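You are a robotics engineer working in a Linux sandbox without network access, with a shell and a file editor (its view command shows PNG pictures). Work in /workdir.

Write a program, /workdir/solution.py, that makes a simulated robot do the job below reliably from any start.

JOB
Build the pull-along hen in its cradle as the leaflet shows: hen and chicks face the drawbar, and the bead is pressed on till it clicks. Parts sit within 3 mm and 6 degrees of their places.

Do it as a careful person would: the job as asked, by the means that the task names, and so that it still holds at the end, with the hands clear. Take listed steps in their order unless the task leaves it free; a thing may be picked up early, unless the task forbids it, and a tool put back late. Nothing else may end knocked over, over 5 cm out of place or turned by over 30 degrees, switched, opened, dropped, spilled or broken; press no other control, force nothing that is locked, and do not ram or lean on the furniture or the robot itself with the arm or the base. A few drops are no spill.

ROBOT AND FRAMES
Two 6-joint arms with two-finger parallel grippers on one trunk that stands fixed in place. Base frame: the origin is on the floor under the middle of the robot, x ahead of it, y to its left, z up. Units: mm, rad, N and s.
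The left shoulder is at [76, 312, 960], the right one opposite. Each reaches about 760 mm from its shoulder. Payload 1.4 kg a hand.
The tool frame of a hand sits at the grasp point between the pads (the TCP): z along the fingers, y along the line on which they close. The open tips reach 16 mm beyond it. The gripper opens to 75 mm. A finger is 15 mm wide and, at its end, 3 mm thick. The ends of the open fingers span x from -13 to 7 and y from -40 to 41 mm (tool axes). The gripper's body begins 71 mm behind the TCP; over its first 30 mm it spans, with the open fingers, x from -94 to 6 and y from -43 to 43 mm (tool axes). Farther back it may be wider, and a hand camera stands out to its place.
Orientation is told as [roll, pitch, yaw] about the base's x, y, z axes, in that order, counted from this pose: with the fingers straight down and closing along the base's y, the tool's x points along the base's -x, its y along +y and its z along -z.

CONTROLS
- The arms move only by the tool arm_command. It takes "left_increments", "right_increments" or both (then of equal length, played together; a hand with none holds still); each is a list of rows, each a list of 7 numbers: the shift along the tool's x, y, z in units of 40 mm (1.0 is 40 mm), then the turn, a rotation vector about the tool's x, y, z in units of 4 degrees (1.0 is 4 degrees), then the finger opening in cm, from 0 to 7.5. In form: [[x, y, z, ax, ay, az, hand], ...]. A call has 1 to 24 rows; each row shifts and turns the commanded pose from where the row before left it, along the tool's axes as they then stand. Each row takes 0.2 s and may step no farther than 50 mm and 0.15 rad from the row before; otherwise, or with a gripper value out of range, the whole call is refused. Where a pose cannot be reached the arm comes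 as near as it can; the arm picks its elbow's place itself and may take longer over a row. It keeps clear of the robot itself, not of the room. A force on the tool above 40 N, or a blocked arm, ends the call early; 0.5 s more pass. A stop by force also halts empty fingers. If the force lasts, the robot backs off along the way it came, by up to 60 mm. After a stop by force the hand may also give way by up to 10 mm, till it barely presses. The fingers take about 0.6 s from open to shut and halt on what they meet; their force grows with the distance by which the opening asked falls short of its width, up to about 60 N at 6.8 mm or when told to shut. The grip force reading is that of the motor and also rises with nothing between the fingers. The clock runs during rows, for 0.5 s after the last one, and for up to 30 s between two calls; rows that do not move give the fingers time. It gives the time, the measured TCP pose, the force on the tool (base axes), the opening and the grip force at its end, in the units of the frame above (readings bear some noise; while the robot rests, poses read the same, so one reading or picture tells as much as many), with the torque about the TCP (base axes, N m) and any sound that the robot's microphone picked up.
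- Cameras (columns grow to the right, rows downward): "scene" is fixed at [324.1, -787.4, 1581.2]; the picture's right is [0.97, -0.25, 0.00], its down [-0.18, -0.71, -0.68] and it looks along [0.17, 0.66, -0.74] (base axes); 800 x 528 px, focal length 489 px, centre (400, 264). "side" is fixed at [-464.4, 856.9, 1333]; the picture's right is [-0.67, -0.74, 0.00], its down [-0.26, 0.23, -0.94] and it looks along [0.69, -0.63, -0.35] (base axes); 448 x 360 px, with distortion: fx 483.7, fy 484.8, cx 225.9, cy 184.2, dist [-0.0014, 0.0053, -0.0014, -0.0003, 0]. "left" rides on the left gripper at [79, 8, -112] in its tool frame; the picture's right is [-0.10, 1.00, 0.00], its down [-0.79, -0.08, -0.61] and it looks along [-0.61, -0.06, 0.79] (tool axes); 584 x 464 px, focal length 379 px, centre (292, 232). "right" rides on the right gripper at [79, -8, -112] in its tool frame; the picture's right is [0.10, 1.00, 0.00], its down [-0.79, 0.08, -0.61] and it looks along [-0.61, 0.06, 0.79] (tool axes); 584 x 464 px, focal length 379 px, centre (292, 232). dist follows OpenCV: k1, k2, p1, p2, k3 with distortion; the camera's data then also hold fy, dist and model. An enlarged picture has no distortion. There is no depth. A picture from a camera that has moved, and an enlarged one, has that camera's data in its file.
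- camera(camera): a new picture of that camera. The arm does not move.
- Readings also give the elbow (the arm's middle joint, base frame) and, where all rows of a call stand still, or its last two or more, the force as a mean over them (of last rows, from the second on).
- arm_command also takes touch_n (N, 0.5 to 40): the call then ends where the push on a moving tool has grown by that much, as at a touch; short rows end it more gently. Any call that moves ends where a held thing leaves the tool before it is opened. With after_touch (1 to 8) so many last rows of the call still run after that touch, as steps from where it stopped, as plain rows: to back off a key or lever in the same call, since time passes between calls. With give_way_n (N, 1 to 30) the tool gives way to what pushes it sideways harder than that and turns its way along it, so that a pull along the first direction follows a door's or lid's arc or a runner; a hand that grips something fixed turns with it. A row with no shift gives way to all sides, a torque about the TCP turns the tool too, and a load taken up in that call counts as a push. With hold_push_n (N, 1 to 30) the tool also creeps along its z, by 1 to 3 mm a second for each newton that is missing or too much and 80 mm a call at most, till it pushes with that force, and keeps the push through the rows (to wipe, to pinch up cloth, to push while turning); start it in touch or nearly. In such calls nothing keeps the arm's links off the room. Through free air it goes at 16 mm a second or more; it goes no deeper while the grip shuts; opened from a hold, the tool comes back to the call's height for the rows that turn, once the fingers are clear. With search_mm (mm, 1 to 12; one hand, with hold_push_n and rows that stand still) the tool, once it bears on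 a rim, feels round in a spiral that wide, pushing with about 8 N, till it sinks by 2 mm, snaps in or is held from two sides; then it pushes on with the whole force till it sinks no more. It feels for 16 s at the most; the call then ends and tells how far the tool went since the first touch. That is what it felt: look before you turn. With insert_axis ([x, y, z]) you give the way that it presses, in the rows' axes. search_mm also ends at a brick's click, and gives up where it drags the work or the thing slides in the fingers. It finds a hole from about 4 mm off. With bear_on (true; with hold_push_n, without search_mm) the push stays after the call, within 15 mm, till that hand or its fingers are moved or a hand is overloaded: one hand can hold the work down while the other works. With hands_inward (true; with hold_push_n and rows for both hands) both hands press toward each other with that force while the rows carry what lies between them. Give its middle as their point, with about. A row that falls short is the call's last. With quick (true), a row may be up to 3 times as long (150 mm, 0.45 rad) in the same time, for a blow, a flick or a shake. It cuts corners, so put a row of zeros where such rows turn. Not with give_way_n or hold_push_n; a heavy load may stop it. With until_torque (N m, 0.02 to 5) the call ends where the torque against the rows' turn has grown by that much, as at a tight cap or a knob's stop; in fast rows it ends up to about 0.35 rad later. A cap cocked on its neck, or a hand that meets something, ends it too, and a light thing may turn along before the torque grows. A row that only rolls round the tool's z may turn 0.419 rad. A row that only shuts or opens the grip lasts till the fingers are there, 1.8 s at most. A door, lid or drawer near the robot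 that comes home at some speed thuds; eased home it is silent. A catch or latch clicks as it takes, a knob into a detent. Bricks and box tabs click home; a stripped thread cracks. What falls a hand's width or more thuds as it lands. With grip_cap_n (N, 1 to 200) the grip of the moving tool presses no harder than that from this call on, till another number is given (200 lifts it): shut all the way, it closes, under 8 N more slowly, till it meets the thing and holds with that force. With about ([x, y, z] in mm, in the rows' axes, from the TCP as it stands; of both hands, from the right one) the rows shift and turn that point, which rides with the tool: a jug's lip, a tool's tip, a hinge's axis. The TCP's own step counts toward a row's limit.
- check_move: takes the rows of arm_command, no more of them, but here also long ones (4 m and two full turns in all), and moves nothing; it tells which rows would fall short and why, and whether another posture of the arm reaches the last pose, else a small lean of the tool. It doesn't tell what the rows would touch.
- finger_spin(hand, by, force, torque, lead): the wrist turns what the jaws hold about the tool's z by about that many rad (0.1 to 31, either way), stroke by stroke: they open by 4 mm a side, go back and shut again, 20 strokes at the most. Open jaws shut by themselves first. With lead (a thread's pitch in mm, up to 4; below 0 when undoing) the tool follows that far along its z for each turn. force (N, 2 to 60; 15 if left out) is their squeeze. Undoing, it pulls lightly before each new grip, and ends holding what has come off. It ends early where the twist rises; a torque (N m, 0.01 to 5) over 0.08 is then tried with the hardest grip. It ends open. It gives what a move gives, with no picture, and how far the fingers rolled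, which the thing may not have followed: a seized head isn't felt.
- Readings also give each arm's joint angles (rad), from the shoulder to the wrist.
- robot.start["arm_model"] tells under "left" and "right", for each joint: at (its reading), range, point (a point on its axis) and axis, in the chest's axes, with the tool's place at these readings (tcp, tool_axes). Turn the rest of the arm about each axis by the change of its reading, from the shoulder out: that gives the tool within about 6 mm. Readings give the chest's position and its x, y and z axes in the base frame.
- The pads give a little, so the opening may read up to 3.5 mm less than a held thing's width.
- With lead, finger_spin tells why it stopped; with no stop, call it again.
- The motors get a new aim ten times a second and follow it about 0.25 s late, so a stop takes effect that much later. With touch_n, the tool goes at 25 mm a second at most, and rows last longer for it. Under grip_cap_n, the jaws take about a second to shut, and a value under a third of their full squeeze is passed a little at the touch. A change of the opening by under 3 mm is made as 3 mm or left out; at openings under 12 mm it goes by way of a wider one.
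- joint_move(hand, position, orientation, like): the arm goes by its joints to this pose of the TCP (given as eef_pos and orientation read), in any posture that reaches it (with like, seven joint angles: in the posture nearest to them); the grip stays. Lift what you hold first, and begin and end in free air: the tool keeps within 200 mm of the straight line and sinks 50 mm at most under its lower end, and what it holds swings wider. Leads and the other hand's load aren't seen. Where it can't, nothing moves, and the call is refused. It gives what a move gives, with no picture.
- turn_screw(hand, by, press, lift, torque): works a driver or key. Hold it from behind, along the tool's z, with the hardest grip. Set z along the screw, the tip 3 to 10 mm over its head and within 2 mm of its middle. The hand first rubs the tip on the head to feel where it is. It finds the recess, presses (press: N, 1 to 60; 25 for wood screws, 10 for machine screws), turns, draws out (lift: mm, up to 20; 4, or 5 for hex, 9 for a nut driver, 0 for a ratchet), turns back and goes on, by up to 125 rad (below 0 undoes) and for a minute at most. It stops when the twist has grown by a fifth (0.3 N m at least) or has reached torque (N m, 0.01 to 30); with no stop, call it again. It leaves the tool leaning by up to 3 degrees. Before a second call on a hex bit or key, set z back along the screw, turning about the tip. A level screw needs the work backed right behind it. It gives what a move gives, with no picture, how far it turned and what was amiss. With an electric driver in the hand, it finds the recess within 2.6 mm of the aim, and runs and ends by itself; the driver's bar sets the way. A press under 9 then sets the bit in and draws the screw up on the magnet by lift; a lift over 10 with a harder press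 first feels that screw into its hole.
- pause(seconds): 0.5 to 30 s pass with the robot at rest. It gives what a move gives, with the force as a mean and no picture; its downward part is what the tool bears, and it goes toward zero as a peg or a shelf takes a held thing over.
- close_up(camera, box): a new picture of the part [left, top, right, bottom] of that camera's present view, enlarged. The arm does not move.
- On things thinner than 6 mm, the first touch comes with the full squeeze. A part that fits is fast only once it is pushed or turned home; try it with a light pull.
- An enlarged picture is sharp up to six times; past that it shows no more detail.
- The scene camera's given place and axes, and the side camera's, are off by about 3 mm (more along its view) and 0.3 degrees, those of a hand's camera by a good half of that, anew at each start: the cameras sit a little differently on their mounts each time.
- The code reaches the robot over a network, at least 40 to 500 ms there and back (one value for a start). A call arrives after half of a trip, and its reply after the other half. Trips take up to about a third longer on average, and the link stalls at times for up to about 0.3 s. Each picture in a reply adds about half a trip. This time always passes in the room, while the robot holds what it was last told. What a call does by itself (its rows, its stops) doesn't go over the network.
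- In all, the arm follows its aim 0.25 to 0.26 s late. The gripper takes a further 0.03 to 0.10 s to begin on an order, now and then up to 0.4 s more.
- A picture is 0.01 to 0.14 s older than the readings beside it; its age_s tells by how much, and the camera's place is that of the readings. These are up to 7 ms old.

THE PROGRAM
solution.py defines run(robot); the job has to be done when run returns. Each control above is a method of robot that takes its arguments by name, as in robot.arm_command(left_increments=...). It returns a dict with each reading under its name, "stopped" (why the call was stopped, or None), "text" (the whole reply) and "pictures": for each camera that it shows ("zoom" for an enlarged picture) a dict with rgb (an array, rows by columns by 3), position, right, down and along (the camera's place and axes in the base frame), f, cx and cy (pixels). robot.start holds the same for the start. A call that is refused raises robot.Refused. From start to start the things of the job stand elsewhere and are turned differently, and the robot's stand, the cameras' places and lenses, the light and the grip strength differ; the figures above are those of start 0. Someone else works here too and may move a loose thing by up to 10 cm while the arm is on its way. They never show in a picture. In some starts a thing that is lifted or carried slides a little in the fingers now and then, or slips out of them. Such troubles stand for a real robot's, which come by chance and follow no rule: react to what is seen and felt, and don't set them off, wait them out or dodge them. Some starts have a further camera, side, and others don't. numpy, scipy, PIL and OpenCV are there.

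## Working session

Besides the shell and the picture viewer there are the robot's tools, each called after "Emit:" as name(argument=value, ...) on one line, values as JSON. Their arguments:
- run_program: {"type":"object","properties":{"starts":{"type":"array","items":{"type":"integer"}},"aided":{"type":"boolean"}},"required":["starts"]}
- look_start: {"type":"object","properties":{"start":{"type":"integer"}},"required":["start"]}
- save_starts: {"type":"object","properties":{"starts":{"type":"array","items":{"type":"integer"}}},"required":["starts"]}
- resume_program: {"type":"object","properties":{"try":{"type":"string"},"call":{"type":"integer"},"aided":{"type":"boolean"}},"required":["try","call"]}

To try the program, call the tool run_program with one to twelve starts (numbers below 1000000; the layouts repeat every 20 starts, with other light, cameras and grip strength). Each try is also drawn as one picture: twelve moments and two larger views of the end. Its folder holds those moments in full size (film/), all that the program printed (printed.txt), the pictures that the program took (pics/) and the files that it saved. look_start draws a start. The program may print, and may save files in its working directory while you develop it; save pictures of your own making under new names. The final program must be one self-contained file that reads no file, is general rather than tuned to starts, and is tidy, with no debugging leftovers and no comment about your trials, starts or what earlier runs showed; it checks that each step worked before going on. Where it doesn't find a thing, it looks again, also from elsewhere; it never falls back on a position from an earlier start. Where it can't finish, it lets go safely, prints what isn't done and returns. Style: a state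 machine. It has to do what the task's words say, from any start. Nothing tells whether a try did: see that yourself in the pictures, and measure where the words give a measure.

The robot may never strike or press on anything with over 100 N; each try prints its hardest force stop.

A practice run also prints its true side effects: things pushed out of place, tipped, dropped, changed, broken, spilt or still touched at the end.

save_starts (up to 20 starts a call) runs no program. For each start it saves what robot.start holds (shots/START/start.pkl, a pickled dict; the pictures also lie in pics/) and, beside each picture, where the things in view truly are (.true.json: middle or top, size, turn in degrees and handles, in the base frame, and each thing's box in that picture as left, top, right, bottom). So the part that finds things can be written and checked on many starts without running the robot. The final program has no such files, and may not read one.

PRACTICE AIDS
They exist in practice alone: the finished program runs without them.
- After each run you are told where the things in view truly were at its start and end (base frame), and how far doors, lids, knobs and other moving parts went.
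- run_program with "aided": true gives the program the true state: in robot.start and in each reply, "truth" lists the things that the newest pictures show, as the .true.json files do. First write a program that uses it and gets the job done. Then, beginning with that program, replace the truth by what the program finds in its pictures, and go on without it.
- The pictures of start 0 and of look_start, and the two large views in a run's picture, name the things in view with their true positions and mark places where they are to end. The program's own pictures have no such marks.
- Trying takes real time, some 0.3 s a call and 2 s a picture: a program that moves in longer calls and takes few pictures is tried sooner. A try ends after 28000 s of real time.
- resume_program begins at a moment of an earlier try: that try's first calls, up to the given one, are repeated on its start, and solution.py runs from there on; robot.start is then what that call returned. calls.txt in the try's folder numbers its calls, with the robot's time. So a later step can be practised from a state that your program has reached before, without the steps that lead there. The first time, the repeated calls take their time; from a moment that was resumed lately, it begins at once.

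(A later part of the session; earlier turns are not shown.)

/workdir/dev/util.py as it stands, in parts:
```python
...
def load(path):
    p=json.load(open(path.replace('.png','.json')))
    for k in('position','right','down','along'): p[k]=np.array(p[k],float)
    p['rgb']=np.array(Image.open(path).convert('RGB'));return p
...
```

```bash
cd /workdir && cat src/i_plan.py src/j_route.py
```

```text
# ---------------------------------------------------------------- keeping clear

TIP = 16.0
CAMERA_AT = np.array([79.0, 0.0, -112.0])


def finger_at(z):
    """The finger's span along the tool's x, and its inner and outer face, at some z."""
    return [np.interp(-z, -FINGER[:, 0], column) for column in FINGER[:, 1:].T]


def fill_hand():
    """Balls that fill a shut hand: middle, radius, and the way each goes as the hand opens."""
    balls, z = [], TIP - 1.3
    while z > -62:
        back, front, inner, outer = finger_at(z)
        r = (outer - inner) / 2
        for x in np.linspace(back + r, front - 0.8 * r, int((front - back) / (1.3 * r)) + 1):
            balls += [(x, side * (inner + r), z, 1.05 * r, side) for side in (1, -1)]
        z -= 1.2 * r
    balls += [(x, y, -80, 11, 0) for x in np.linspace(-85, -4, 6) for y in np.linspace(-34, 34, 5)]
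    balls += [(x, y, -90, 16, 0) for x in (-80, -44, -9) for y in (-29, 0, 29)]
    balls += [(-44, 0, z, 42, 0) for z in (-125, -160, -195)]
    balls += [(80, y, -112, 17, 0) for y in (-8, 8)] + [(x, 0, -112, 12, 0) for x in (15, 35, 55)]
    return np.array(balls)


HAND = fill_hand()


def hand_balls(tools, gaps):
    """The hand's balls (x, y, z, radius) for some tool poses and openings."""
    local = HAND[:, :3] + np.multiply.outer(np.asarray(gaps) / 2, np.outer(HAND[:, 4], Y))
    middles = local @ np.swapaxes(tools[..., :3, :3], -1, -2) + tools[..., None, :3, 3]
    return np.concatenate([middles, np.broadcast_to(HAND[:, 3:4], middles.shape[:-1] + (1,))], -1)


def limb_balls(arm, q):
    joints = arm.chain.joints(q)[0]
    return np.vstack([np.c_[np.linspace(joints[k], joints[k + 1], count), np.full(count, radius)]
                      for k, count, radius in ((1, 7, 48), (2, 8, 40), (3, 3, 44))])


def arm_balls(arm, tool, gap):
    return np.vstack([hand_balls(tool, gap), limb_balls(arm, arm.chain.solve(tool)[0])])


def between_balls(these, those):
    """The least distance between two sets of balls; the first may be a stack of sets."""
    far = np.linalg.norm(these[..., None, :3] - those[:, :3], axis=-1)
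    return (far - these[..., None, 3] - those[:, 3]).min((-1, -2))


class Obstacles:
    """Some bodies, each a (shape, pose) pair, above a floor."""

    def __init__(self, bodies, floor=TABLE):
        self.floor = floor
        self.fine, self.coarse = (
            cKDTree(np.concatenate([place(pose, getattr(shape, grain)) for shape, pose in bodies]),
                    balanced_tree=False, compact_nodes=False) for grain in ("cloud", "sparse"))

    def clearance(self, balls, most=6.0):
        """The least room around each set of balls."""
        room = np.minimum(balls[..., 2] - balls[..., 3] - self.floor, most)
        radii = balls.reshape(-1, *balls.shape[-2:])[0, :, 3]
        for tree, low, high in ((self.fine, 0, 4), (self.fine, 4, 8), (self.coarse, 8, 20),
                                (self.coarse, 20, 99)):
            chosen = (radii > low) & (radii <= high)
            if chosen.any():
                far = tree.query(balls[..., chosen, :3], eps=0.05,
                                 distance_upper_bound=radii[chosen].max() + most)[0]
                room[..., chosen] = np.minimum(room[..., chosen], far - radii[chosen])
        return room.min(-1)


# ---------------------------------------------------------------- choosing grips

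def slanted(degrees):
    """A direction in the plane of an upright part, from its front round to its top."""
    return turn(X, degrees) @ Y


# For each kind: a point between the pads, the line on which they close, and a cost.
PINCHES = {
    "wheel": [((0, 0, 0), Y, 0), ((3, 0, 2), Y, 0.5), ((3, 0, 6), Y, 1.2), ((0, 0, 21), X, 1.5)],
    "pin": [((0, 0, 27), Y, 0), ((0, 0, 30), Y, 0.5)],
    "bar": [((0, y, z), X, 0.02 * abs(y - 19) + 0.4 * (z - 6)) for y in (6, 19, 32) for z in (6, 7.5, 9)],
    "bead": [((0, 0, 12.5), Y, 0)],
    "hen": [((0, y, z), X, 0) for y, z in ((40, 106), (-20, 66), (18, 72), (44, 60), (-46, 62))]
           + [((x, 5, 46.5), Y, 2) for x in (-19, 19)] + [((0, 45, 105.3), Y, 5)],
    "wing": [((0, y, z), X, 0) for y, z in ((4, 10), (17, 9), (-18, 7), (2, -11), (20, -5), (-14, -5))]
            + [((x, y, z), slanted(a), cost + 0.2 * abs(x)) for x in (-2.5, 0, 2.5) for y, z, a, cost in (
                (-0.6, 8, -9, 1.5), (7.5, -1, 79.5, 1), (6, 1, 105, 1))],
    "teal": [((0, -2, 44), X, 0), ((0, -1, 26), X, 0.3), ((0, -1, 10), X, 0.5), ((0, -2, 39.4), Y, 1)],
    "orange": [((0, -12, 44), X, 0), ((0, -4, 26), X, 0.3), ((0, -1, 10), X, 0.5),
               ((0, -9.5, 37.4), slanted(21), 1)],
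    "blue": [((0, -19, 32), X, 0), ((0, -7, 19), X, 0.3), ((0, -2, 6), X, 0.5),
             ((0, -12, 26), slanted(50), 1), ((0, -8, 20), slanted(33), 1.5)],
    "comb": [((0, 0.4, 13), X, 0), ((0, 0.4, 9.5), Y, 1.5)],
    "chick": [((0, 7.5, 36), X, 0), ((0, 0, 15), X, 0), ((0, 0, 15.5), Y, 2), ((0, 1, 30), slanted(10), 3)],
}
GRIP_DEPTHS = ((5.0, 0.6), (10.0, 0.0))


class Grips:
    """Some ways to hold a part: tool frames in its own frame, their widths and their costs."""

    def __init__(self, frames, widths, costs, origins=None):
        self.frames, self.widths, self.costs = np.array(frames), np.array(widths), np.array(costs)
        self.origins = origins


def pad_contacts(points):
    """Where closing fingers meet points given in the tool's axes, and how far from opposite.

    None where a finger would only catch them with its edge or its root.
    """
    x, y, z = points[points[:, 2] < TIP + 0.7].T
    back, front, inner, _ = finger_at(z)
    within = np.minimum(TIP - z, np.minimum(x - back, front - x))
    faces, patches = [], []
    for side in (1, -1):
        height = np.where(within > -0.7, side * y - inner, -np.inf)
        faces.append(side * height.max())
        patches.append(np.c_[x, z][(height > height.max() - 0.6) & (within > 1.5) & (z > TIP - 32)])
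    if len(patches[0]) and len(patches[1]):
        return faces, np.arctan2(cKDTree(patches[0]).query(patches[1])[0].min(), faces[0] - faces[1]) / DEGREE
    return None


@lru_cache(None)
def grips_for(kind):
    """Every approach to every pinch with which the pads get a fair hold."""
    shape, found = SHAPES[kind], []
    for point, closing, cost in PINCHES[kind]:
        start = unit(np.cross(closing, Y if abs(closing[0]) > 0.5 else X))
        for angle, side, (depth, extra) in itertools.product(range(0, 360, 3), (1, -1), GRIP_DEPTHS):
            axes = tool_axes(turn(closing, angle) @ start, side * closing)
            tool = frame(point, axes) @ frame([-0.7 * np.mean(finger_at(TIP - depth)[:2]), 0, depth - TIP])
            x, _, z = place(inv(tool), shape.sparse).T
            if np.any((z < -60) & (x > -100) & ((x < 12) | (z < -90))):
                continue
            contacts = pad_contacts(place(inv(tool), shape.cloud))
            if contacts and contacts[1] < 27:
                (high, low), skew = contacts
                found.append((tool @ frame([0, (high + low) / 2, 0]), high - low,
                              cost + extra + max(skew - 5, 0) / 7))
    return Grips(*zip(*found))


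@lru_cache(None)
def likenesses(kind):
    """The turns that leave a part looking the same."""
    if kind == "wheel":
        return np.array([frame(R=turn(X, a) @ turn(Z, b)) for a in range(0, 360, 12) for b in (0, 180)])
    if kind in ("pin", "bead"):
        return np.array([frame(R=turn(Z, a)) for a in range(0, 360, 12)])
    if kind == "bar":
        return np.array([frame(), frame([0, 0, 8.9], turn(Y, 180))])
    return np.eye(4)[None]


BACK_OFF, HOVER = 30.0, 5.0
TAKING_PLAY, LEAVING_PLAY = 10.0, 7.0
LEAST_ROOM = 4.0


def strain(arm, tools, ways=(0, 0, 0)):
    """What it costs an arm to work at some tool poses; endless where it cannot."""
    q, room = arm.reach(tools)
    for other in (tools @ frame(-BACK_OFF * Z), shifted(tools, ways)):
        room = np.minimum(room, arm.reach(other)[1] + 5)
    cost = 0.35 * (q[:, 4] - np.pi / 2) ** 2 + 0.1 * q[:, 5] ** 2 + 0.8 * (1 + tools[:, 2, 2])
    return np.where(room > LEAST_ROOM, cost + 4 * np.exp((LEAST_ROOM - np.maximum(room, 0)) / 8), np.inf)


def least_room(checks, least):
    """The least clearance over some checks, each (obstacles, tool poses, openings)."""
    room = np.full(len(checks[0][1]), 6.0)
    for obstacles, tools, gaps in checks:
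        left = room > least
        if left.any():
            room[left] = np.minimum(room[left], obstacles.clearance(hand_balls(tools[left], gaps[left])))
    return room


class Stop:
    """What it costs one arm to take or leave a part somewhere, by grip and by the part's pose.

    ways are the shifts that free the part from those poses.
    Clearance is only worked out when asked for.
    """

    def __init__(self, arm, grips, poses, costs, ways, play, obstacles, least):
        self.grips, self.poses, self.play = grips, poses, play
        self.ways = np.broadcast_to(ways, (len(poses), 3))
        self.obstacles, self.least = obstacles, least
        self.cost = np.full((len(grips.frames), len(poses)), np.inf)
        self.checked = np.zeros(self.cost.shape, bool)
        for k, pose in enumerate(poses):
            tools = pose @ grips.frames
            sane = (tools[:, 2, 2] < 0.25) & (tools[:, 2] @ [*CAMERA_AT, 1] > TABLE + 18)
            sane[sane] = arm.reach(tools[sane])[1] > LEAST_ROOM
            if sane.any():
                self.cost[sane, k] = strain(arm, tools[sane], self.ways[k])
        self.cost += costs

    def check(self, grips, poses):
        fresh = ~self.checked[grips, poses] & np.isfinite(self.cost[grips, poses])
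        grips, poses = grips[fresh], poses[fresh]
        self.checked[grips, poses] = True
        tools, shut = self.poses[poses] @ self.grips.frames[grips], self.grips.widths[grips] - 1.5
        wide = shut + 1.5 + self.play
        room = least_room([(self.obstacles, at, gaps) for at, gaps in (
            (tools, wide), (tools, shut), (tools @ frame(-0.4 * BACK_OFF * Z), wide),
            (tools @ frame(-BACK_OFF * Z), wide), (shifted(tools, self.ways[poses] / 2), shut),
            (shifted(tools, self.ways[poses]), shut))], self.least)
        self.cost[grips, poses] += np.where(room > self.least, 6 * np.exp(-room / 1.6), np.inf)

    def workable(self, rounds=10):
        """The grips that work here, with their costs."""
        every = np.arange(len(self.cost))
        for _ in range(rounds):
            self.check(every, (self.cost + ~self.checked * 0.5).argmin(1))
        cost = np.where(self.checked, self.cost, np.inf)
        good = np.isfinite(cost.min(1))
        return Grips(self.grips.frames[good], self.grips.widths[good], (self.grips.costs + cost.min(1))[good],
                     cost.argmin(1)[good])


def best_grip(grips, stops, limit=np.inf):
    """The cheapest grip for some stops: its cost, its number, and the pose chosen at each stop."""
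    for effort in itertools.count():
        hoped = [stop.cost + ~stop.checked * 0.02 * effort for stop in stops]
        total = grips.costs + sum(cost.min(1) for cost in hoped)
        order = np.argsort(total)[:60]
        order = order[total[order] < limit]
        if not len(order):
            return np.inf, None, None
        chosen = np.array([cost[order].argmin(1) for cost in hoped])
        if all(stop.checked[order[0], pose] for stop, pose in zip(stops, chosen[:, 0])):
            return total[order[0]], order[0], chosen[:, 0]
        left = np.ones(len(order), bool)
        for stop, poses in zip(stops[::-1], chosen[::-1]):
            stop.check(order[left], poses[left])
            left &= np.isfinite(stop.cost[order, poses])


# ---------------------------------------------------------------- the kit

class Seat:
    """A place for a part on its host. The part leaves it along out, after depth mm."""

    def __init__(self, name, kind, host, at, out, depth, shorts=(0,)):
        self.name, self.kind, self.host, self.local = name, kind, host, frame(at)
        self.local_out, self.depth, self.shorts = out, depth, shorts
        self.part = None

    @property
    def pose(self):
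        return self.host.pose @ self.local

    @property
    def out(self):
        return self.host.pose[:3, :3] @ self.local_out

    def way_from(self, poses):
        """The shift that takes a part from some pose in this seat to just outside it."""
        short = (poses[..., :3, 3] - self.pose[:3, 3]) @ self.out
        return np.multiply.outer(np.maximum(self.depth - short, 0) + HOVER, self.out)

    def variants(self):
        """Poses in which a part may be let go here, and their costs."""
        turns = likenesses(self.kind)
        poses = np.concatenate([shifted(self.pose, self.out * short) @ turns for short in self.shorts])
        return poses, np.repeat(1.2 * np.sqrt(self.shorts), len(turns))


def leaflet(chassis, hen):
    """The seats in the leaflet's order."""
    corners = [("rear right", 1, -108), ("rear left", -1, -108), ("front right", 1, 108), ("front left", -1, 108)]
    return [
        *(Seat(name + " wheel", "wheel", chassis, (42.5 * side, y, -10.9), side * X, 42.5, (0, 1.5, 6, 14))
          for name, side, y in corners),
        *(Seat(name + " linchpin", "pin", chassis, (63.5 * side, y, -22.1), Z, 19.2, (0, 3, 6))
          for name, side, y in corners),
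        Seat("drawbar", "bar", chassis, (0, 154.8, 0), Z, 20),
        Seat("bead", "bead", chassis, (0, 154.8, 8.9), Z, 11),
        Seat("hen", "hen", chassis, (0, 65.9, 0), Z, 16),
        *(Seat(name + " wing", "wing", hen, (15.9 * side, 5, 46.2), side * X, 14.1, (0, 3, 6))
          for name, side in (("right", 1), ("left", -1))),
        *(Seat(kind + " feather", kind, hen, (0, y, 78.3), Z, 14)
          for kind, y in (("blue", -38.8), ("orange", -20.8), ("teal", -3.4))),
        Seat("comb", "comb", hen, (0, 38, 122.3), Z, 11),
        *(Seat(name + " chick", "chick", chassis, (0, y, 0), Z, 15.6)
          for name, y in (("first", -50), ("second", -99), ("third", -148))),
    ]


# For each tray: the kind of each part, its place, and how deep it stands in the tray.
TRAY_LAYOUT = {
    "tray1": [("wheel", (x, y, 32.5), 12.5) for x in (0, 70) for y in (0, -94)]
             + [("pin", (-75, y, 6), 11) for y in (25, -23, -71, -119)],
    "tray2": [("hen", (0.8, -6.3, 21.9), 16), ("teal", (-74.1, 77.5, 21.9), 14),
              ("orange", (-74.1, 9.5, 21.9), 14), ("blue", (-74.2, -57.4, 21.9), 14),
              ("comb", (-149.1, 69.2, 21.9), 11)]
             + [("wing", (-149.1, y, 25.4), 15) for y in (3.4, -72.5)]
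             + [("chick", (-219.1, y, 21.9), 15.6) for y in (64.6, -3.3, -71.3)],
}


# ---------------------------------------------------------------- choosing routes

RELAY_COST, HANDOVER_COST, FAIR_COST = 6.0, 5.0, 13.0


@lru_cache(None)
def hand_as_obstacle(gap):
    return Obstacles(hand_bodies(np.eye(4), gap), floor=-np.inf)


def room_between_hands(relative, giver_widths, taker_widths):
    """Clearance while one hand comes in and the other leaves; relative is the taker seen from the giver."""
    room = np.zeros(len(relative))
    for width in np.unique(np.round(giver_widths)):
        chosen = np.round(giver_widths) == width
        tools, shut = relative[chosen], taker_widths[chosen] - 1.5
        holding, leaving = hand_as_obstacle(width - 1.5), hand_as_obstacle(width + LEAVING_PLAY)
        room[chosen] = least_room(
            [(holding, tools, shut)]
            + [(holding, tools @ frame(-back * Z), shut + 1.5 + TAKING_PLAY) for back in (0, 12, BACK_OFF)]
            + [(leaving, frame(back * Z) @ tools, shut) for back in (0, 12, BACK_OFF)], 1.5)
    return room


def handovers(giver, holds, taker, wanted, kind, obstacles, most):
    """Grips among the wanted ones to which a part can be passed from one of the holds.

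    Their origins are the number of the hold and the giver's tool pose for it.
    """
    random, count = np.random.default_rng(0), 60000
    found = []
    if len(holds.costs) and len(wanted.costs):
        tools = np.tile(np.eye(4), (count // 4, 1, 1))
        tools[:, :3, :3] = Rotation.random(len(tools), random_state=0).as_matrix()
        tools[:, :3, 3] = random.uniform([400, -140, 840], [480, 100, 930], (len(tools), 3))
        effort = strain(giver, tools) + (tools[:, 2, 3] - 840) / 90
        easy = np.nonzero((effort < 3) & (tools[:, 2, 2] < 0.3))[0]
        at = random.choice(easy, count)
        odds = [np.exp(-(g.costs - g.costs.min()) / 2) for g in (holds, wanted)]
        hold, want = (random.choice(len(p), count, p=p / p.sum()) for p in odds)
        frames = random.choice(likenesses(kind), count) @ wanted.frames[want]
        relative = np.linalg.inv(holds.frames)[hold] @ frames
        cost = holds.costs[hold] + wanted.costs[want] + effort[at] + strain(taker, tools[at] @ relative)
        order = np.argsort(cost)[:np.isfinite(cost).sum()][:3000]
        room = room_between_hands(relative[order], holds.widths[hold[order]], wanted.widths[want[order]])
        cost[order] += np.where(room > 1.5, 8 * np.exp(-room / 2.5), np.inf)
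        for k in sorted(order[room > 1.5], key=cost.__getitem__)[:6 * most + 60]:
            balls = [arm_balls(giver, tools[at[k]], holds.widths[hold[k]] + LEAVING_PLAY),
                     arm_balls(taker, tools[at[k]] @ relative[k], wanted.widths[want[k]] + TAKING_PLAY)]
            if (min(obstacles.clearance(b, 20) for b in balls) > 15
                    and between_balls(*(b[b[:, 3] > 20] for b in balls)) > 15):
                found.append((frames[k], wanted.widths[want[k]], cost[k] + HANDOVER_COST, (hold[k], tools[at[k]])))
            if len(found) == most:
                break
    return Grips(*zip(*found)) if found else Grips([], [], [])


class Move:
    """The next thing to do with a part, and the cost of the whole route that it begins.

    The arm takes the part with this grip: where it lies, or from the other hand, which first goes to
    the meeting pose. With no grip, the arm holds the part and leaves it at this pose in the seat.
    """

    def __init__(self, cost=np.inf, arm=None, grip=None, width=None, meeting=None, seat=None, pose=None):
        self.cost, self.arm, self.grip, self.width = cost, arm, grip, width
        self.meeting, self.seat, self.pose = meeting, seat, pose


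class Routes:
    """Works out how a part can get to a seat, with things as they stand."""

    def __init__(self, cell, part, least):
        self.cell, self.part, self.least = cell, part, least
        self.grips = grips_for(part.kind)
        carried = cell.riding_on(part)
        self.obstacles = Obstacles([(t.shape, t.pose) for t in cell.things if t.known and t not in carried])
        self.taking, self.leaving = lru_cache(None)(self._taking), lru_cache(None)(self._leaving)
        self.holder = part.parent if isinstance(part.parent, Arm) else None
        if self.holder:
            self.hold = Grips([inv(part.local)], [self.holder.gap + 1.5], [0.0])

    def _taking(self, arm, seat):
        """With no seat, the part is taken where it is."""
        pose, seat = (seat.pose, seat) if seat else (self.part.pose, self.part.seat)
        way = 20 * Z if seat is None else seat.way_from(pose)
        return Stop(arm, self.grips, pose @ likenesses(self.part.kind), 0, way[None], TAKING_PLAY,
                    self.obstacles, self.least)

    def _leaving(self, arm, seat, grips):
        poses, costs = seat.variants()
        return Stop(arm, grips, poses, costs, seat.way_from(poses), LEAVING_PLAY, self.obstacles, self.least)

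    def carried(self, source, seat, limit):
        """The best way for one arm to take the part and leave it in a seat."""
        best = Move(limit)
        for arm in self.cell.arms.values():
            if self.holder is arm and source is None:
                stop = self.leaving(arm, seat, self.hold)
                cost, _, poses = best_grip(self.hold, [stop], limit)
                if np.isfinite(cost):
                    best = Move(cost, arm, seat=seat, pose=inv(seat.pose) @ stop.poses[poses[0]])
            elif (source or not self.holder) and np.isfinite(self.taking(arm, source).cost).any():
                stops = [self.taking(arm, source), self.leaving(arm, seat, self.grips)]
                cost, grip, poses = best_grip(self.grips, stops, best.cost)
                if cost < best.cost:
                    best = Move(cost, arm, likenesses(self.part.kind)[poses[0]] @ self.grips.frames[grip],
                                self.grips.widths[grip])
        return best if best.arm else Move()

    def relayed(self, relay, seat, limit):
        """The same by way of another seat."""
        onward = self.carried(relay, seat, limit - RELAY_COST)
        move = self.carried(None, relay, limit - RELAY_COST - onward.cost) if onward.arm else onward
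        move.cost += onward.cost + RELAY_COST
        return move

    def passed(self, giver, seat, twice):
        """The same from hand to hand, once or there and back."""
        kind, taker = self.part.kind, self.cell.other(giver)
        holds = self.hold if self.holder else self.taking(giver, None).workable()
        if not len(holds.costs):
            return Move()
        finish = self.leaving(giver if twice else taker, seat, self.grips).workable()
        if twice:
            first = handovers(giver, holds, taker, self.grips, kind, self.obstacles, 80)
            last = handovers(taker, first, giver, finish, kind, self.obstacles, 1)
        else:
            first = last = handovers(giver, holds, taker, finish, kind, self.obstacles, 1)
        if not len(last.costs):
            return Move()
        k = last.origins[0][0] if twice else 0
        hold, meeting = first.origins[k]
        if self.holder:
            return Move(last.costs[0], taker, first.frames[k], first.widths[k], meeting)
        return Move(last.costs[0], giver, likenesses(kind)[holds.origins[hold]] @ holds.frames[hold],
                    holds.widths[hold])

    def first_move(self, seat, relays, limit=np.inf):
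        """Longer routes are only looked into while no short one comes at a fair cost."""
        givers = [self.holder] if self.holder else self.cell.arms.values()
        best = self.carried(None, seat, limit)
        for relay in relays:
            if best.cost > FAIR_COST:
                best = min(best, self.relayed(relay, seat, min(best.cost, limit)), key=cost_of)
        for twice in (False, True):
            if min(best.cost, limit) > FAIR_COST + (1 + twice) * HANDOVER_COST:
                best = min([best] + [self.passed(giver, seat, twice) for giver in givers], key=cost_of)
        return best


def cost_of(move):
    return move.cost
```

```bash
cd /workdir && cat dev/models.py dev/devparts.py dev/devhooks.py dev/mk.py dev/rec.py dev/lib.py dev/exp3.py dev/plantest.py
```

```text
def tenoned(o,width,depth,cy,cz):
    o=np.array(o,float);o[0,1]=o[-1,1]=0;w=width/2
    return np.vstack([o,[(-w,0),(-w,-depth+cz),(-w+cy,-depth),(w-cy,-depth),(w,-depth+cz),(w,0)]])
def along_x(y,z): return frame([0,y,z])@UPRIGHT
def make(name,P):
    s=Shape()
    if name=='fingerA': return finger(P['finger'],1)
    if name=='fingerB': return finger(P['finger'],-1)
    if name=='palm': return Shape().slab('dark',oblong(-44,0,100,86),-101,-62,plain=True).done()
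    if name=='chassis':
        hw,f,r,t,b=P['ch'];y,w,l,c=P['slot_hen'];sc=P['slot_chick']
        s.slab('green',[(-hw,r),(hw,r),(hw,f),(-hw,f)],-t,0,b,[(oblong(0,y,w,l),c)]+[(oblong(0,yy,sc[3],sc[4]),sc[5]) for yy in sc[:3]])
        yf,yr,z,ra,tip,c,hx,hr=P['axle']
        for yy in(yf,yr):
            s.turned('beech',[(ra,hw),(ra,tip-c),(ra-c,tip)],at=along_x(yy,z))
            s.turned('beech',[(ra-c,-tip),(ra,-tip+c),(ra,-hw)],at=along_x(yy,z))
        y,w,h,r,top,c=P['post']
        s.slab('beech',oblong(0,y,w,w),0,h).turned('beech',[(r,h),(r,top-c),(r-c,top)],16,at=frame([0,y,0]))
    if name=='cradle':
        hw,hl,z0,z1,bw,b1,b0,bt,y1,y2,th,xo,tt=P['cradle']
        s.slab('cradle',oblong(0,0,2*hw,2*hl),z0,z1)
        for sg in(1,-1): s.slab('cradle',oblong(0,sg*(b1+b0)/2,2*bw,b1-b0),z1,bt)
        for y in(y1,y2):
            s.slab('cradle',oblong(0,y,2*xo,2*th),z1,tt,plain=True)
    if name=='wheel':
        R,w,b,rh,wh,bh,rb,cb=P['wheel']
        s.turned(['beech']*2+['red']*5+['beech']*7,[(rh-bh,-wh),(rh,-wh+bh),(rh,-w),(R-b,-w),(R,-w+b),(R,w-b),(R-b,w),(rh,w),(rh,wh-bh),(rh-bh,wh),(rb+cb,wh),(rb,wh-cb),(rb,-wh+cb),(rb+cb,-wh)] ,32,at=UPRIGHT,tube=True)
    if name=='pin':
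        R,h0,h1,b,r,c,b0=P['pin']
        s.turned('walnut',[(r-c,0),(r,c),(r,h0),(R-b0,h0),(R,h0+b0),(R,h1-b),(R-b,h1)])
    if name=='bar':
        o=P['bar'];t,b,q,c,y,r,c2=P['barh']
        o=np.vstack([o,o[:-1][::-1]*[-1,1]])
        s.slab('walnut',o,0,t,b,[(oblong(0,0,q,q),c),(circle(0,y,r,16),c2)])
    if name=='bead': s.turned('bead',P['bead'],24)
    if name in('teal','orange','blue','comb'):
        s.slab('red' if name=='comb' else name,tenoned(P[name],*P['ten_comb' if name=='comb' else 'ten_feather']),-P['flat'][0],P['flat'][0],P['flat'][1],at=UPRIGHT)
    if name=='chick':
        t,b,ey,ez,er=P['chickx']
        o=np.array(P['chick']);o[0,1]=o[-1,1]=0
        s.slab('yellow',tenoned(o,*P['ten_chick']),-t,t,b,at=UPRIGHT)
        s.slab('dark',circle(ey,ez,er,10),-t-.1,t+.1,at=UPRIGHT)
        s.slab('orange',P['cbeak'][:3],-P['cbeak'][3,0],P['cbeak'][3,0],at=UPRIGHT)
    if name=='wing':
        t,b,y,r,c=P['wingx']
        s.slab('walnut',P['wing'],-t,t,b,[(circle(y,0,r,16),c),(circle(-y,0,r,16),c)],at=UPRIGHT)
    if name=='hen':
        t,ti,b,y1,y2,z,r,tip,c,ey,ez,er=P['henx'];o=np.array(P['hen']);o[0,1]=o[-1,1]=0;o[10,1]=o[9,1];o[15,1]=o[14,1]
        s.slab('birch',o,ti,t,b,at=UPRIGHT).slab('birch',o,-t,-ti,b,at=UPRIGHT)
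        k=P['sock'];w=k[4]/2
        def notch(y,z): return [(y+w,z),(y+w,z-14),(y-w,z-14),(y-w,z)]
        core=np.vstack([o[:10],notch(k[0],o[9,1]),o[10:15]]+[notch(y,o[14,1]) for y in k[1:4]]+[o[15:]])
        s.slab('beech',core,-ti,ti,at=UPRIGHT)
        k=P['ten_hen'];s.slab('beech',tenoned([(0,0)],*k[:4])[1:],-k[4],k[4],at=UPRIGHT,plain=True)
        for y in(y1,y2):
            s.turned('beech',[(r,t),(r,tip-c),(r-c,tip)],16,at=along_x(y,z)).turned('beech',[(r-c,-tip),(r,-tip+c),(r,-t)],16,at=along_x(y,z))
        s.slab('dark',circle(ey,ez,er,12),-t-.1,t+.1,at=UPRIGHT)
        for n,pt in(('beak','yellow'),('wattle','red')): s.slab(pt,P[n][:-1],-P[n][-1,0],P[n][-1,0],at=UPRIGHT)
    if name in('tray1','tray2'):
        x0,x1,y0,y1,h=P[name];s.slab('board',[(x0,y0),(x1,y0),(x1,y1),(x0,y1)],0,h)
    return s.done()
def finger(F,sg):
    return Shape().loft('dark',[(wound([(x0,sg*y0),(x1,sg*y0),(x1,sg*y1),(x0,sg*y1)],1),z) for z,x0,x1,y0,y1 in F[::-1]]).done()

SHAPES={n:make(n,P) for n in('chassis','cradle','tray1','tray2','bar','bead','wheel','pin','hen','teal','orange','blue','comb','wing','chick','fingerA','fingerB','palm')}
def _limb(r,l): return Shape().turned('dark',[(r*.6,-r),(r,-r*.4),(r,l+r*.4),(r*.6,l+r)],8,plain=True).done()
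LIMBS=[_limb(42,264),_limb(36,252),_limb(34,74)]
MOTOR=Shape().turned('dark',[(32,-200),(32,-100)],8,at=frame([-44,0,0]),plain=True).done()
LENS=Shape().slab('dark',oblong(80,0,20,36),-122,-102,plain=True).done()
def hand_bodies(T,gap):
    return [(SHAPES['fingerA'],T@frame([0,gap/2,0])),(SHAPES['fingerB'],T@frame([0,-gap/2,0])),(SHAPES['palm'],T),(MOTOR,T),(LENS,T)]
def arm_bodies(arm):
    pts,ax,R=arm.chain.joints(arm.q);out=hand_bodies(arm.pose,arm.gap)[:-1]
    return out+[(s,frame(pts[k+1],tool_axes(pts[k+2]-pts[k+1],ax[1]))) for k,s in enumerate(LIMBS)]
FINGER=P['finger']

import sys,pickle,time,os
np.set_printoptions(precision=2,suppress=True,linewidth=220)
def overlay(view,bodies,s=1,which=None,gamma=.75):
    D=Drawing(view,bodies);im=cv2.resize((255*(np.clip(view.rgb,0,255)/255)**gamma).astype(np.uint8),None,fx=s,fy=s,interpolation=cv2.INTER_CUBIC)
    for i in(which if which is not None else range(len(bodies))):
        e=D.edges(i,4,3000)
        for p,o in zip(e['pixel'],e['outline']): cv2.circle(im,tuple(np.round(((p+.5)*s-.5)*16).astype(int)),9,(255,0,255) if o else (0,255,255),-1,cv2.LINE_AA,4)
    return im
def six(v): return np.r_[v[:3],np.degrees(v[3:])]
DEV=dict(n=0,shots=[],save=True,tag='')
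def nameof(n): return getattr(n,'kind',None) or getattr(n,'side',None) or getattr(n,'name','?')
_snap=Cell.snap
def _flush(cell):
    if DEV.get('last') and DEV['save']:
        (cam,view),n,tag,st=DEV.pop('last');view.pose=cam.pose if st==[a.read.tobytes() for a in cell.arms.values()] else view.pose
        owners,bodies=cell.bodies()
        DEV['shots'].append(dict(n=n,cam=cam.name,pose=view.pose,balance=cam.balance,tag=tag,bodies=[(nameof(o),next((k for k,v in SHAPES.items() if v is s),None),T) for o,(s,T) in zip(owners,bodies)],
            arms={h:dict(pose=a.pose,read=a.read,gap=a.gap) for h,a in cell.arms.items()}))
def snap(self,name,around=None):
    _flush(self);shot=_snap(self,name,around);DEV['n']+=1;DEV['cell']=self
    DEV['last']=(shot,DEV['n'],DEV['tag'],[a.read.tobytes() for a in self.arms.values()]);return shot
Cell.snap=snap
_send=Arm._send
def send(self,rows,**kw):
    if 'cell' in DEV: _flush(DEV['cell'])
    r=_send(self,rows,**kw)
    if r: print('    STOP',self.side,r[:110])
    return r
Arm._send=send
_fit=Cell.fit
def fit(self,shot,node,*a,**k):
    t=time.process_time();f=_fit(self,shot,node,*a,**k)
    print(f"    #{DEV['n']} {shot[0].name} {nameof(node)} exp {f.expected} cnt {f.count} sup {f.support:.2f} d",six(offset(f.start,f.pose)),'sd',six(np.sqrt(np.diag(np.linalg.inv(f.information+f.prior))))[:3],f'{time.process_time()-t:.1f}s');return f
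Cell.fit=fit
def devrun(body):
    def run(robot):
        out=sys.stdout;sys.stdout=open('log.txt','w',buffering=1);robot=Recorder(robot)
        try: body(robot)
        except BaseException:
            import traceback;traceback.print_exc(file=sys.stdout);print(traceback.format_exc()[-600:],file=out)
        finally:
            if 'cell' in DEV: _flush(DEV['cell'])
            robot.save();pickle.dump(DEV['shots'],open('shots.pkl','wb'));sys.stdout=out
    return run
def truth_frames(robot):
    d={}
    tr=robot.start['truth'];tr=tr['things'] if isinstance(tr,dict) else tr
    for x in tr: d.setdefault(x['name'],[]).append(x)
    return d
def populate(cell,G):
    flat=lambda mm,deg: spread([mm,mm,.3],[.02,.02,deg])
    cell.chassis=cell.add('chassis',None,frame([550.2,-100.1,796.7]),flat(.5,.2));cell.add('cradle',None,frame([550.2,-100.1,796.7]),flat(.5,.2))
    cell.trays={n:cell.add(n,None,np.array(g),flat(.7,.4)) for n,g in zip(TRAY_LAYOUT,G)};cell.parts={}
    for n,tray in cell.trays.items():
        for kind,at,depth in TRAY_LAYOUT[n]:
            s=Seat('tray',kind,tray,at,Z,depth);s.part=cell.add(kind,tray,s.local,spread(.5,1.5));s.part.seat=s;cell.parts.setdefault(kind,[]).append(s.part)
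    cell.parts['bar']=[cell.add('bar',None,np.array(G[2]),flat(1,1))]
    cell.parts['bead']=[cell.add('bead',None,frame([*G[3],740]),flat(6,.01))]
def ori(pitch=0,yaw=0,lean=0):
    return turn(Z,yaw)@turn(Y,-pitch)@turn(X,lean)@HAND_DOWN
def jgo(a,goal,**kw):
    q1,room=a.solve(goal)
    if room<0: print('   OUT OF REACH',room)
    n=int(np.ceil(max(np.abs(q1-a.q).max()/.1,1)))
    a.drive([a.chain.tool(a.q+(q1-a.q)*k/n) for k in range(1,n+1)],pace=40)
"python3 dev/mk.py exp.py : builds a dev solution.py"
import sys,pickle,os,numpy as np
os.chdir('/workdir')
import glob
def text(extra=()):
    mid=sorted(f[9:] for f in glob.glob('/workdir/src/[i-z]_*.py'))
    P=pickle.load(open('/workdir/dev/params.pkl','rb'));R=lambda f:open('/workdir/'+f).read()
    ps='\nP={'+','.join(f'{k!r}:np.array({np.round(v,3).tolist()})' for k,v in P.items())+'}\n'
    m=R('dev/models.py').replace('FING=','FING0=')
    return ''.join(map(R,['src/a_math.py','src/b_kin.py','src/c_shape.py']))+ps+m+''.join(map(R,['dev/devparts.py','src/e_vision.py','src/f_belief.py','src/g_arm.py','src/h_cell.py',*mid,'dev/rec.py','dev/devhooks.py',*extra]))+'\nTRAYS='+repr(pickle.load(open('/workdir/dev/trays.pkl','rb')))+'\n'
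if __name__=='__main__':
    t=text(sys.argv[1:]);compile(t,'solution.py','exec');open('solution.py','w').write(t)


class Recorder:
    """dev only: logs all calls"""
    def __init__(self, robot):
        self.robot = robot; self.start = robot.start; self.Refused = robot.Refused; self.log = []; self.npic = 0; self.tag = ''
        self.log.append(('start', {}, self.strip(robot.start), '', 0))
    def strip(self, r):
        o = {k: v for k, v in r.items() if k != 'pictures'}
        o['pictures'] = {c: {k: v for k, v in p.items() if k != 'rgb'} for c, p in r.get('pictures', {}).items()}
        return o
    def __getattr__(self, name):
        def call(**kw):
            r = getattr(self.robot, name)(**kw)
            if r.get('pictures'): self.npic += 1
            self.log.append((name, kw, self.strip(r), self.tag, self.npic))
            return r
        return call
    def save(self):
        import pickle
        pickle.dump(self.log, open('calls.pkl', 'wb'))
"offline: loads the dev program's code (without experiment) and gives access to a run's shots"
import sys,os;sys.path.insert(0,'/workdir/dev')
from util import *
import mk
exec(mk.text())
def shots(run):
    "list of dicts: n, cam, view (View with estimated pose), bodies [(owner, shape name, pose)], arms"
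    S=pickle.load(open(f'/workdir/runs/{run}/shots.pkl','rb'));F=[c['file'] for c in calls(run) if c['file']];out={}
    for s in S:
        s['file']=F[s['n']-1];out[s['n']]=s
    return out
def view_of(s): return View(load(s['file']),s['pose'],(1,1,1) if s['balance'] is None else s['balance'])
def bodies_of(s): return [(SHAPES[n],T) for o,n,T in s['bodies'] if n]

def setup(robot,bead=None):
    cell=Cell(robot);key=tuple(truth_frames(robot)['walnut drawbar'][0]['centre'][:2])
    populate(cell,[np.array(g) for g in TRAYS[key]],bead);return cell
def seeall(cell,cam,around=None):
    shot=cell.snap(cam,around)
    for n in(cell.chassis,*cell.trays.values()): cell.measure(shot,n,cell.riding_on(n),count=40)
    return shot
def aim(p,d,pitch,yaw):
    R=ori(pitch,yaw);return frame(np.array(p)-R@unit([-.61,0,.79])*d-R@[79,0,-112],R)
def calibrate(cell):
    for h,aims in(('left',[((550,-20,790),300,15,-35),((580,220,770),280,10,0),((580,220,770),240,25,-60)]),('right',[((550,-120,790),300,15,25),((540,-470,780),310,10,0),((540,-470,780),290,20,50)])):
        a=cell.arms[h];home=a.pose
        for x in aims: jgo(a,aim(*x));seeall(cell,h)
        jgo(a,home)
def take(cell,a,t,G,opening,force=30,lift=30):
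    T=t.pose@G;a.spread_to(opening)
    jgo(a,shifted(nudged(T,[0,0,-45,0,0,0]),[-15,0,70]));a.go(nudged(T,[0,0,-35,0,0,0]))
    shot=seeall(cell,a.side);cell.measure(shot,t)
    T=t.pose@G;print('room',a.solve(T)[1]);a.go(nudged(T,[0,0,-6,0,0,0]),pace=15);a.settle(T);print('at grasp',a.miss(T))
    shot=seeall(cell,a.side);cell.measure(shot,t);print('after look',a.miss(t.pose@G))
    T0=a.pose;home=(t.parent,t.local);a.shut(force);print('gap',a.gap,'moved',six(offset(T0,a.pose)),a.robot.log[-1][2][a.side+'_grip_force'])
    t.pass_to(a);t.loosen(spread(1,3));T0=a.pose;a.go(shifted(T0,[0,0,lift]),pace=8);print('lifted',a.gap,a.pose[:3,3]-T0[:3,3])
    shot=seeall(cell,a.side);cell.measure(shot,t,support=.5);print('in hand',six(offset(inv(G),t.local)))
    return home
def corners(t,m=8):
    p=t.shape.points;lo,hi=p.min(0)-m,p.max(0)+m
    return place(t.pose,[(x,y,z) for x in(lo[0],hi[0]) for y in(lo[1],hi[1]) for z in(lo[2],hi[2])])
def show(cell,a,t):
    DEV['tag']=a.robot.tag='show '+t.kind
    cell.snap(a.side,corners(t));cell.snap('scene',corners(t));DEV['tag']=a.robot.tag=''
def insert(cell,a,t,parent,local,out,depth,extra=2):
    out=np.array(out,float)
    goal=lambda d: shifted(parent.pose@local,out*d)@inv(t.local)
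    a.go(goal(depth+6),pace=15);a.settle(goal(depth+3),t.local[:3,3])
    shot=seeall(cell,a.side);cell.measure(shot,t,support=.5);print('pre',a.miss(goal(depth+3),t.local[:3,3]))
    a.settle(goal(depth+3),t.local[:3,3],within=.5);print('settled',a.miss(goal(depth+3),t.local[:3,3]))
    for d in list(np.arange(depth-4,0,-6))+[-extra]:
        a.go(goal(d),pace=2,pressing=True);r=a.robot.log[-1][2]
        print('  in',d,'miss',*a.miss(goal(d),t.local[:3,3]),r[a.side+'_ft_force'],a.gap)
        if a.miss(goal(d),t.local[:3,3])[0]@out>5.5: break
    a.relax();shot=seeall(cell,a.side);t.loosen(spread(1,3));cell.measure(shot,t,support=.5);print('seat err',six(offset(parent.pose@local,t.pose)))
def release(cell,a,t,parent,local):
    a.spread_to(a.gap+9);t.pass_to(parent);t.loosen(spread(1.5,3));a.go(nudged(a.pose,[0,0,-35,0,0,0]),pace=10)
    shot=seeall(cell,a.side);cell.measure(shot,t,support=.5);print('RESULT',t.kind,six(offset(local,t.local)))
    a.go(shifted(a.pose,[-20,0,70]))
def edge(y,z,pitch,zo=8,lean=0,yaw=0): return nudged(frame([0,y,z],ori(pitch,yaw,lean)),[0,0,-zo,0,0,0])
def body(robot):
    cell=setup(robot,(385,160));L,R=cell.arms['left'],cell.arms['right'];p=cell.parts;homes=[L.pose,R.pose]
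    calibrate(cell)
    # fingers
    for a,sg in((L,1),(R,-1)):
        jgo(a,aim((400,sg*100,740),330,-15,-sg*30));DEV['tag']=robot.tag='fingers'
        for g in(75,45,20): a.spread_to(g);cell.snap(a.side);cell.snap(a.side,place(a.pose,[(0,g/2+15,20),(0,-g/2-15,20),(0,0,-25)]))
        for roll in(0,45,90,-60):
            jgo(a,frame([480,sg*100,930],ori(70,-sg*25)@turn(Z,roll)));cell.snap('scene',place(a.pose,[(20,40,20),(20,-40,20),(-100,50,-110),(-100,-50,-110)]))
        jgo(a,homes[sg<0])
    DEV['tag']=robot.tag=''
    for name,G,op in(('chick',edge(-1,18,35),55),('comb',edge(0,11,30),52),('wing',edge(0,7,35),72),('teal',edge(-2.5,42,40),35),('hen',edge(44,106,45),70)):
        t=p[name][0];print('=====',name);home=take(cell,R,t,G,op);show(cell,R,t)
        insert(cell,R,t,*home,Z,15);release(cell,R,t,*home)
    jgo(R,homes[1])
    t=p['wheel'][1];print('===== wheel');take(cell,L,t,edge(0,0,30),72);show(cell,L,t)
    seat=frame([-42,107.9,-11]);L.go(shifted(L.pose,[-30,0,70]));jgo(L,shifted(cell.chassis.pose@seat,[-55,0,60])@inv(t.local))
    insert(cell,L,t,cell.chassis,seat,-X,43,0);release(cell,L,t,cell.chassis,seat)
    t=p['pin'][2];print('===== pin');take(cell,L,t,edge(0,27,25),28);show(cell,L,t)
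    seat=frame([-63.5,107.9,-21.5],turn(Z,-30));L.go(shifted(L.pose,[-30,0,70]));jgo(L,shifted(cell.chassis.pose@seat,[0,0,60])@inv(t.local))
    insert(cell,L,t,cell.chassis,seat,Z,18.5);release(cell,L,t,cell.chassis,seat)
    cell.snap('scene',corners(t,40))
    # closeness
    L.spread_to(15);R.spread_to(15)
    TL=frame([400,30,900],tool_axes([0.3,-1,-.6],-X));TR=frame([400,-30,900],tool_axes([0.3,1,-.6],X))
    for a,T in((L,TL),(R,TR)):
        if a.solve(T)[1]<0: T[:3,:2]*=-1
        jgo(a,shifted(T,[0,T[1,3]*2,0]));a.settle(T)
    for y in (-15,-10,-5,0,5):
        T=shifted(TR,[0,y+30,0]);R.go(T,pace=3);print(y,R.pose[:3,3],L.pose[:3,3],np.linalg.norm(place(R.pose,[0,0,16])-place(L.pose,[0,0,16])),R.said[R.said.find('chest axes'):][60:])
    cell.snap('scene',place(L.pose,[(60,60,60),(-60,-60,-60),(60,-60,0)]))
run=devrun(body)
from lib import *
class Fake:
    def __init__(s,st): s.start=pickle.load(open(f'/workdir/shots/{st}/start.pkl','rb'))
V='-v' in sys.argv
for st in [int(a) for a in sys.argv[1:] if a[0]!='-']:
    cell=Cell(Fake(st));populate(cell,TRAYS[tuple(truth(st)['walnut drawbar'][0]['centre'][:2])]);T0=time.time()
    seats=leaflet(cell.chassis,cell.parts['hen'][0]);done=[];line=[]
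    for seat in seats:
        part=None;word='';c0=None
        for step in range(9):
            t=time.time();best=Move()
            relays=[s for s in seats if s.kind==seat.kind and s.part is None and s is not seat]
            for p in ([part] if part else [p for p in cell.parts[seat.kind] if p not in done]):
                m=Routes(cell,p,.4).first_move(seat,relays,best.cost)
                if m.cost<best.cost: best,who=m,p
            c0=c0 or best.cost
            if not best.arm:
                word+='!!';part=part or next(p for p in cell.parts[seat.kind] if p not in done);best=Move(0,cell.arms['left'],seat=seat,pose=np.eye(4));who=part
            part=who;a=best.arm
            if best.grip is not None:
                T=part.pose@best.grip if best.meeting is None else best.meeting@part.local@best.grip
                word+=a.side[0].upper();a.gap=best.width-1.5;part.put(a,inv(best.grip),spread(.1,.1))
                if part.seat: part.seat.part=None
                part.seat=None;what='take' if best.meeting is None else 'pass'
            else:
                T=best.seat.pose@best.pose@inv(part.local);sh=np.linalg.norm(best.pose[:3,3]);what=f'put {best.seat.name} short {sh:.0f}';word+='.' if sh<2 else f'({sh:.0f})'
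                part.put(best.seat.host,best.seat.local@frame(R=best.pose[:3,:3]) if seat.kind!='bar' else seat.local,spread(.1,.1));part.seat=best.seat;best.seat.part=part
            if V: print(f'{seat.name:22s} {a.side:5s} {what} cost {best.cost:4.1f} w {a.gap+1.5:4.1f} at',T[:3,3].round(),'dir',T[:3,2],f'{time.time()-t:.1f}s')
            if seat.part: break
        done.append(seat.part);line.append(f'{word}{c0:.0f}')
    print(st,' '.join(line),f'{time.time()-T0:.0f}s',flush=True)
```

```bash
cd /workdir && ps aux | grep -c plantest; cat /tmp/p1.txt /tmp/p2.txt | cut -c1-900; python3 -c "
import pickle,numpy as np
np.set_printoptions(precision=1,suppress=True,linewidth=200)
P=pickle.load(open('dev/params.pkl','rb'))
for k,v in P.items(): print(k, np.shape(v))
"
```

```text
3
0 L.R.11 L.2 L.6 L.1 L.R.11 R.3 L(6)6 L.2 L.4 L.1 R.3 RL(6)20 RL.13 R.3 RLR.18 RLR.21 R.5 R.1 R.1 R.1 64s
1 L.R.11 L.2 L.6 L.1 R(6)6 R.2 L(6)6 L.2 L.4 L.1 R.3 RL(6)19 RL.14 R.4 RLR.19 RLR.20 R.6 R.1 R.1 R.1 51s
2 L.R.11 L.2 L.7 L.2 L.R.11 L.3 L(6)6 L.2 L.4 L.1 R.3 RL(6)19 RL.14 R.4 RLR.19 RLR.21 R.6 R.1 R.1 R.1 53s
3 L.R.11 L.2 L.6 L.1 R(6)7 L.3 L(6)6 L.2 L.4 L.1 R.3 RL(6)19 RL.13 R.3 RLR.18 RLR.20 R.6 R.1 R.1 R.1 58s
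4 L.R.11 L.2 L.6 L.2 R(6)7 R.3 L(6)6 L.2 L.5 L.1 R.4 RL(6)19 RL.14 RLR.17 RLR.18 RLR.19 R.6 R.1 R.1 R.1 61s
5 L.R.11 L.2 L.6 L.1 R(6)7 L.3 L(6)6 L.2 L.4 L.1 R.3 RL(6)19 RL.15 R.6 RLR.19 RLR.20 R.6 R.1 R.1 R.1 60s
11 L.R.11 L.2 L.6 L.2 L.R.11 L.3 L(6)6 L.2 L.4 L.1 R.3 RL(6)19 RL.13 R.3 RLR.18 RLR.19 R.5 R.1 R.1 R.1 63s
12 L.R.11 L.2 L.6 L.2 L.R.11 L.3 L(6)6 L.2 L.4 L.1 R.3 RL(6)19 RL.13 R.3 R.7 R.5 R.5 R.1 R.1 R.1 38s
13 L.R.11 L.2 L.6 L.2 R(6)6 R.2 L(6)6 L.2 L.4 L.1 R.3 RL(6)20 RL.13 RLR.18 RLR.17 RLR.19 R.6 R.1 R.1 R.1 56s
14 L.R.11 L.2 L.6 L.2 R(6)8 R.3 L(6)6 L.2 L.4 L.1 R.3 RL(6)20 RL.15 R.8 RLR.17 RLR.19 R.6 R.1 R.1 R.1 53s
15 L.R.11 L.2 L.6 L.1 R(6)6 R.2 L(6)6 L.2 L.4 L.1 R.4 !!.inf RL.15 !!.inf RLR.18 RLR.20 R.6 R.1 R.1 R.1 57s
16 L.R.11 L.2 L.6 L.1 R(6)10 L.3 L(6)6 L.2 L.4 L.1 R.3 RL(6)18 RL.14 R.3 RLR.18 RLR.20 R.5 R.1 R.1 R.1 53s
ch (5,)
slot_hen (4,)
slot_chick (6,)
axle (8,)
post (6,)
cradle (13,)
wheel (8,)
pin (7,)
bar (5, 2)
barh (7,)
bead (7, 2)
teal (13, 2)
orange (13, 2)
blue (13, 2)
comb (13, 2)
chick (16, 2)
chickx (5,)
wing (10, 2)
wingx (5,)
hen (21, 2)
henx (12,)
sock (5,)
beak (4, 2)
wattle (6, 2)
tray1 (5,)
tray2 (5,)
lay2 (10, 2)
layw (3,)
finger (10, 5)
ten_feather (4,)
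ten_comb (4,)
ten_chick (4,)
ten_hen (5,)
cbeak (4, 2)
flat (2,)
```

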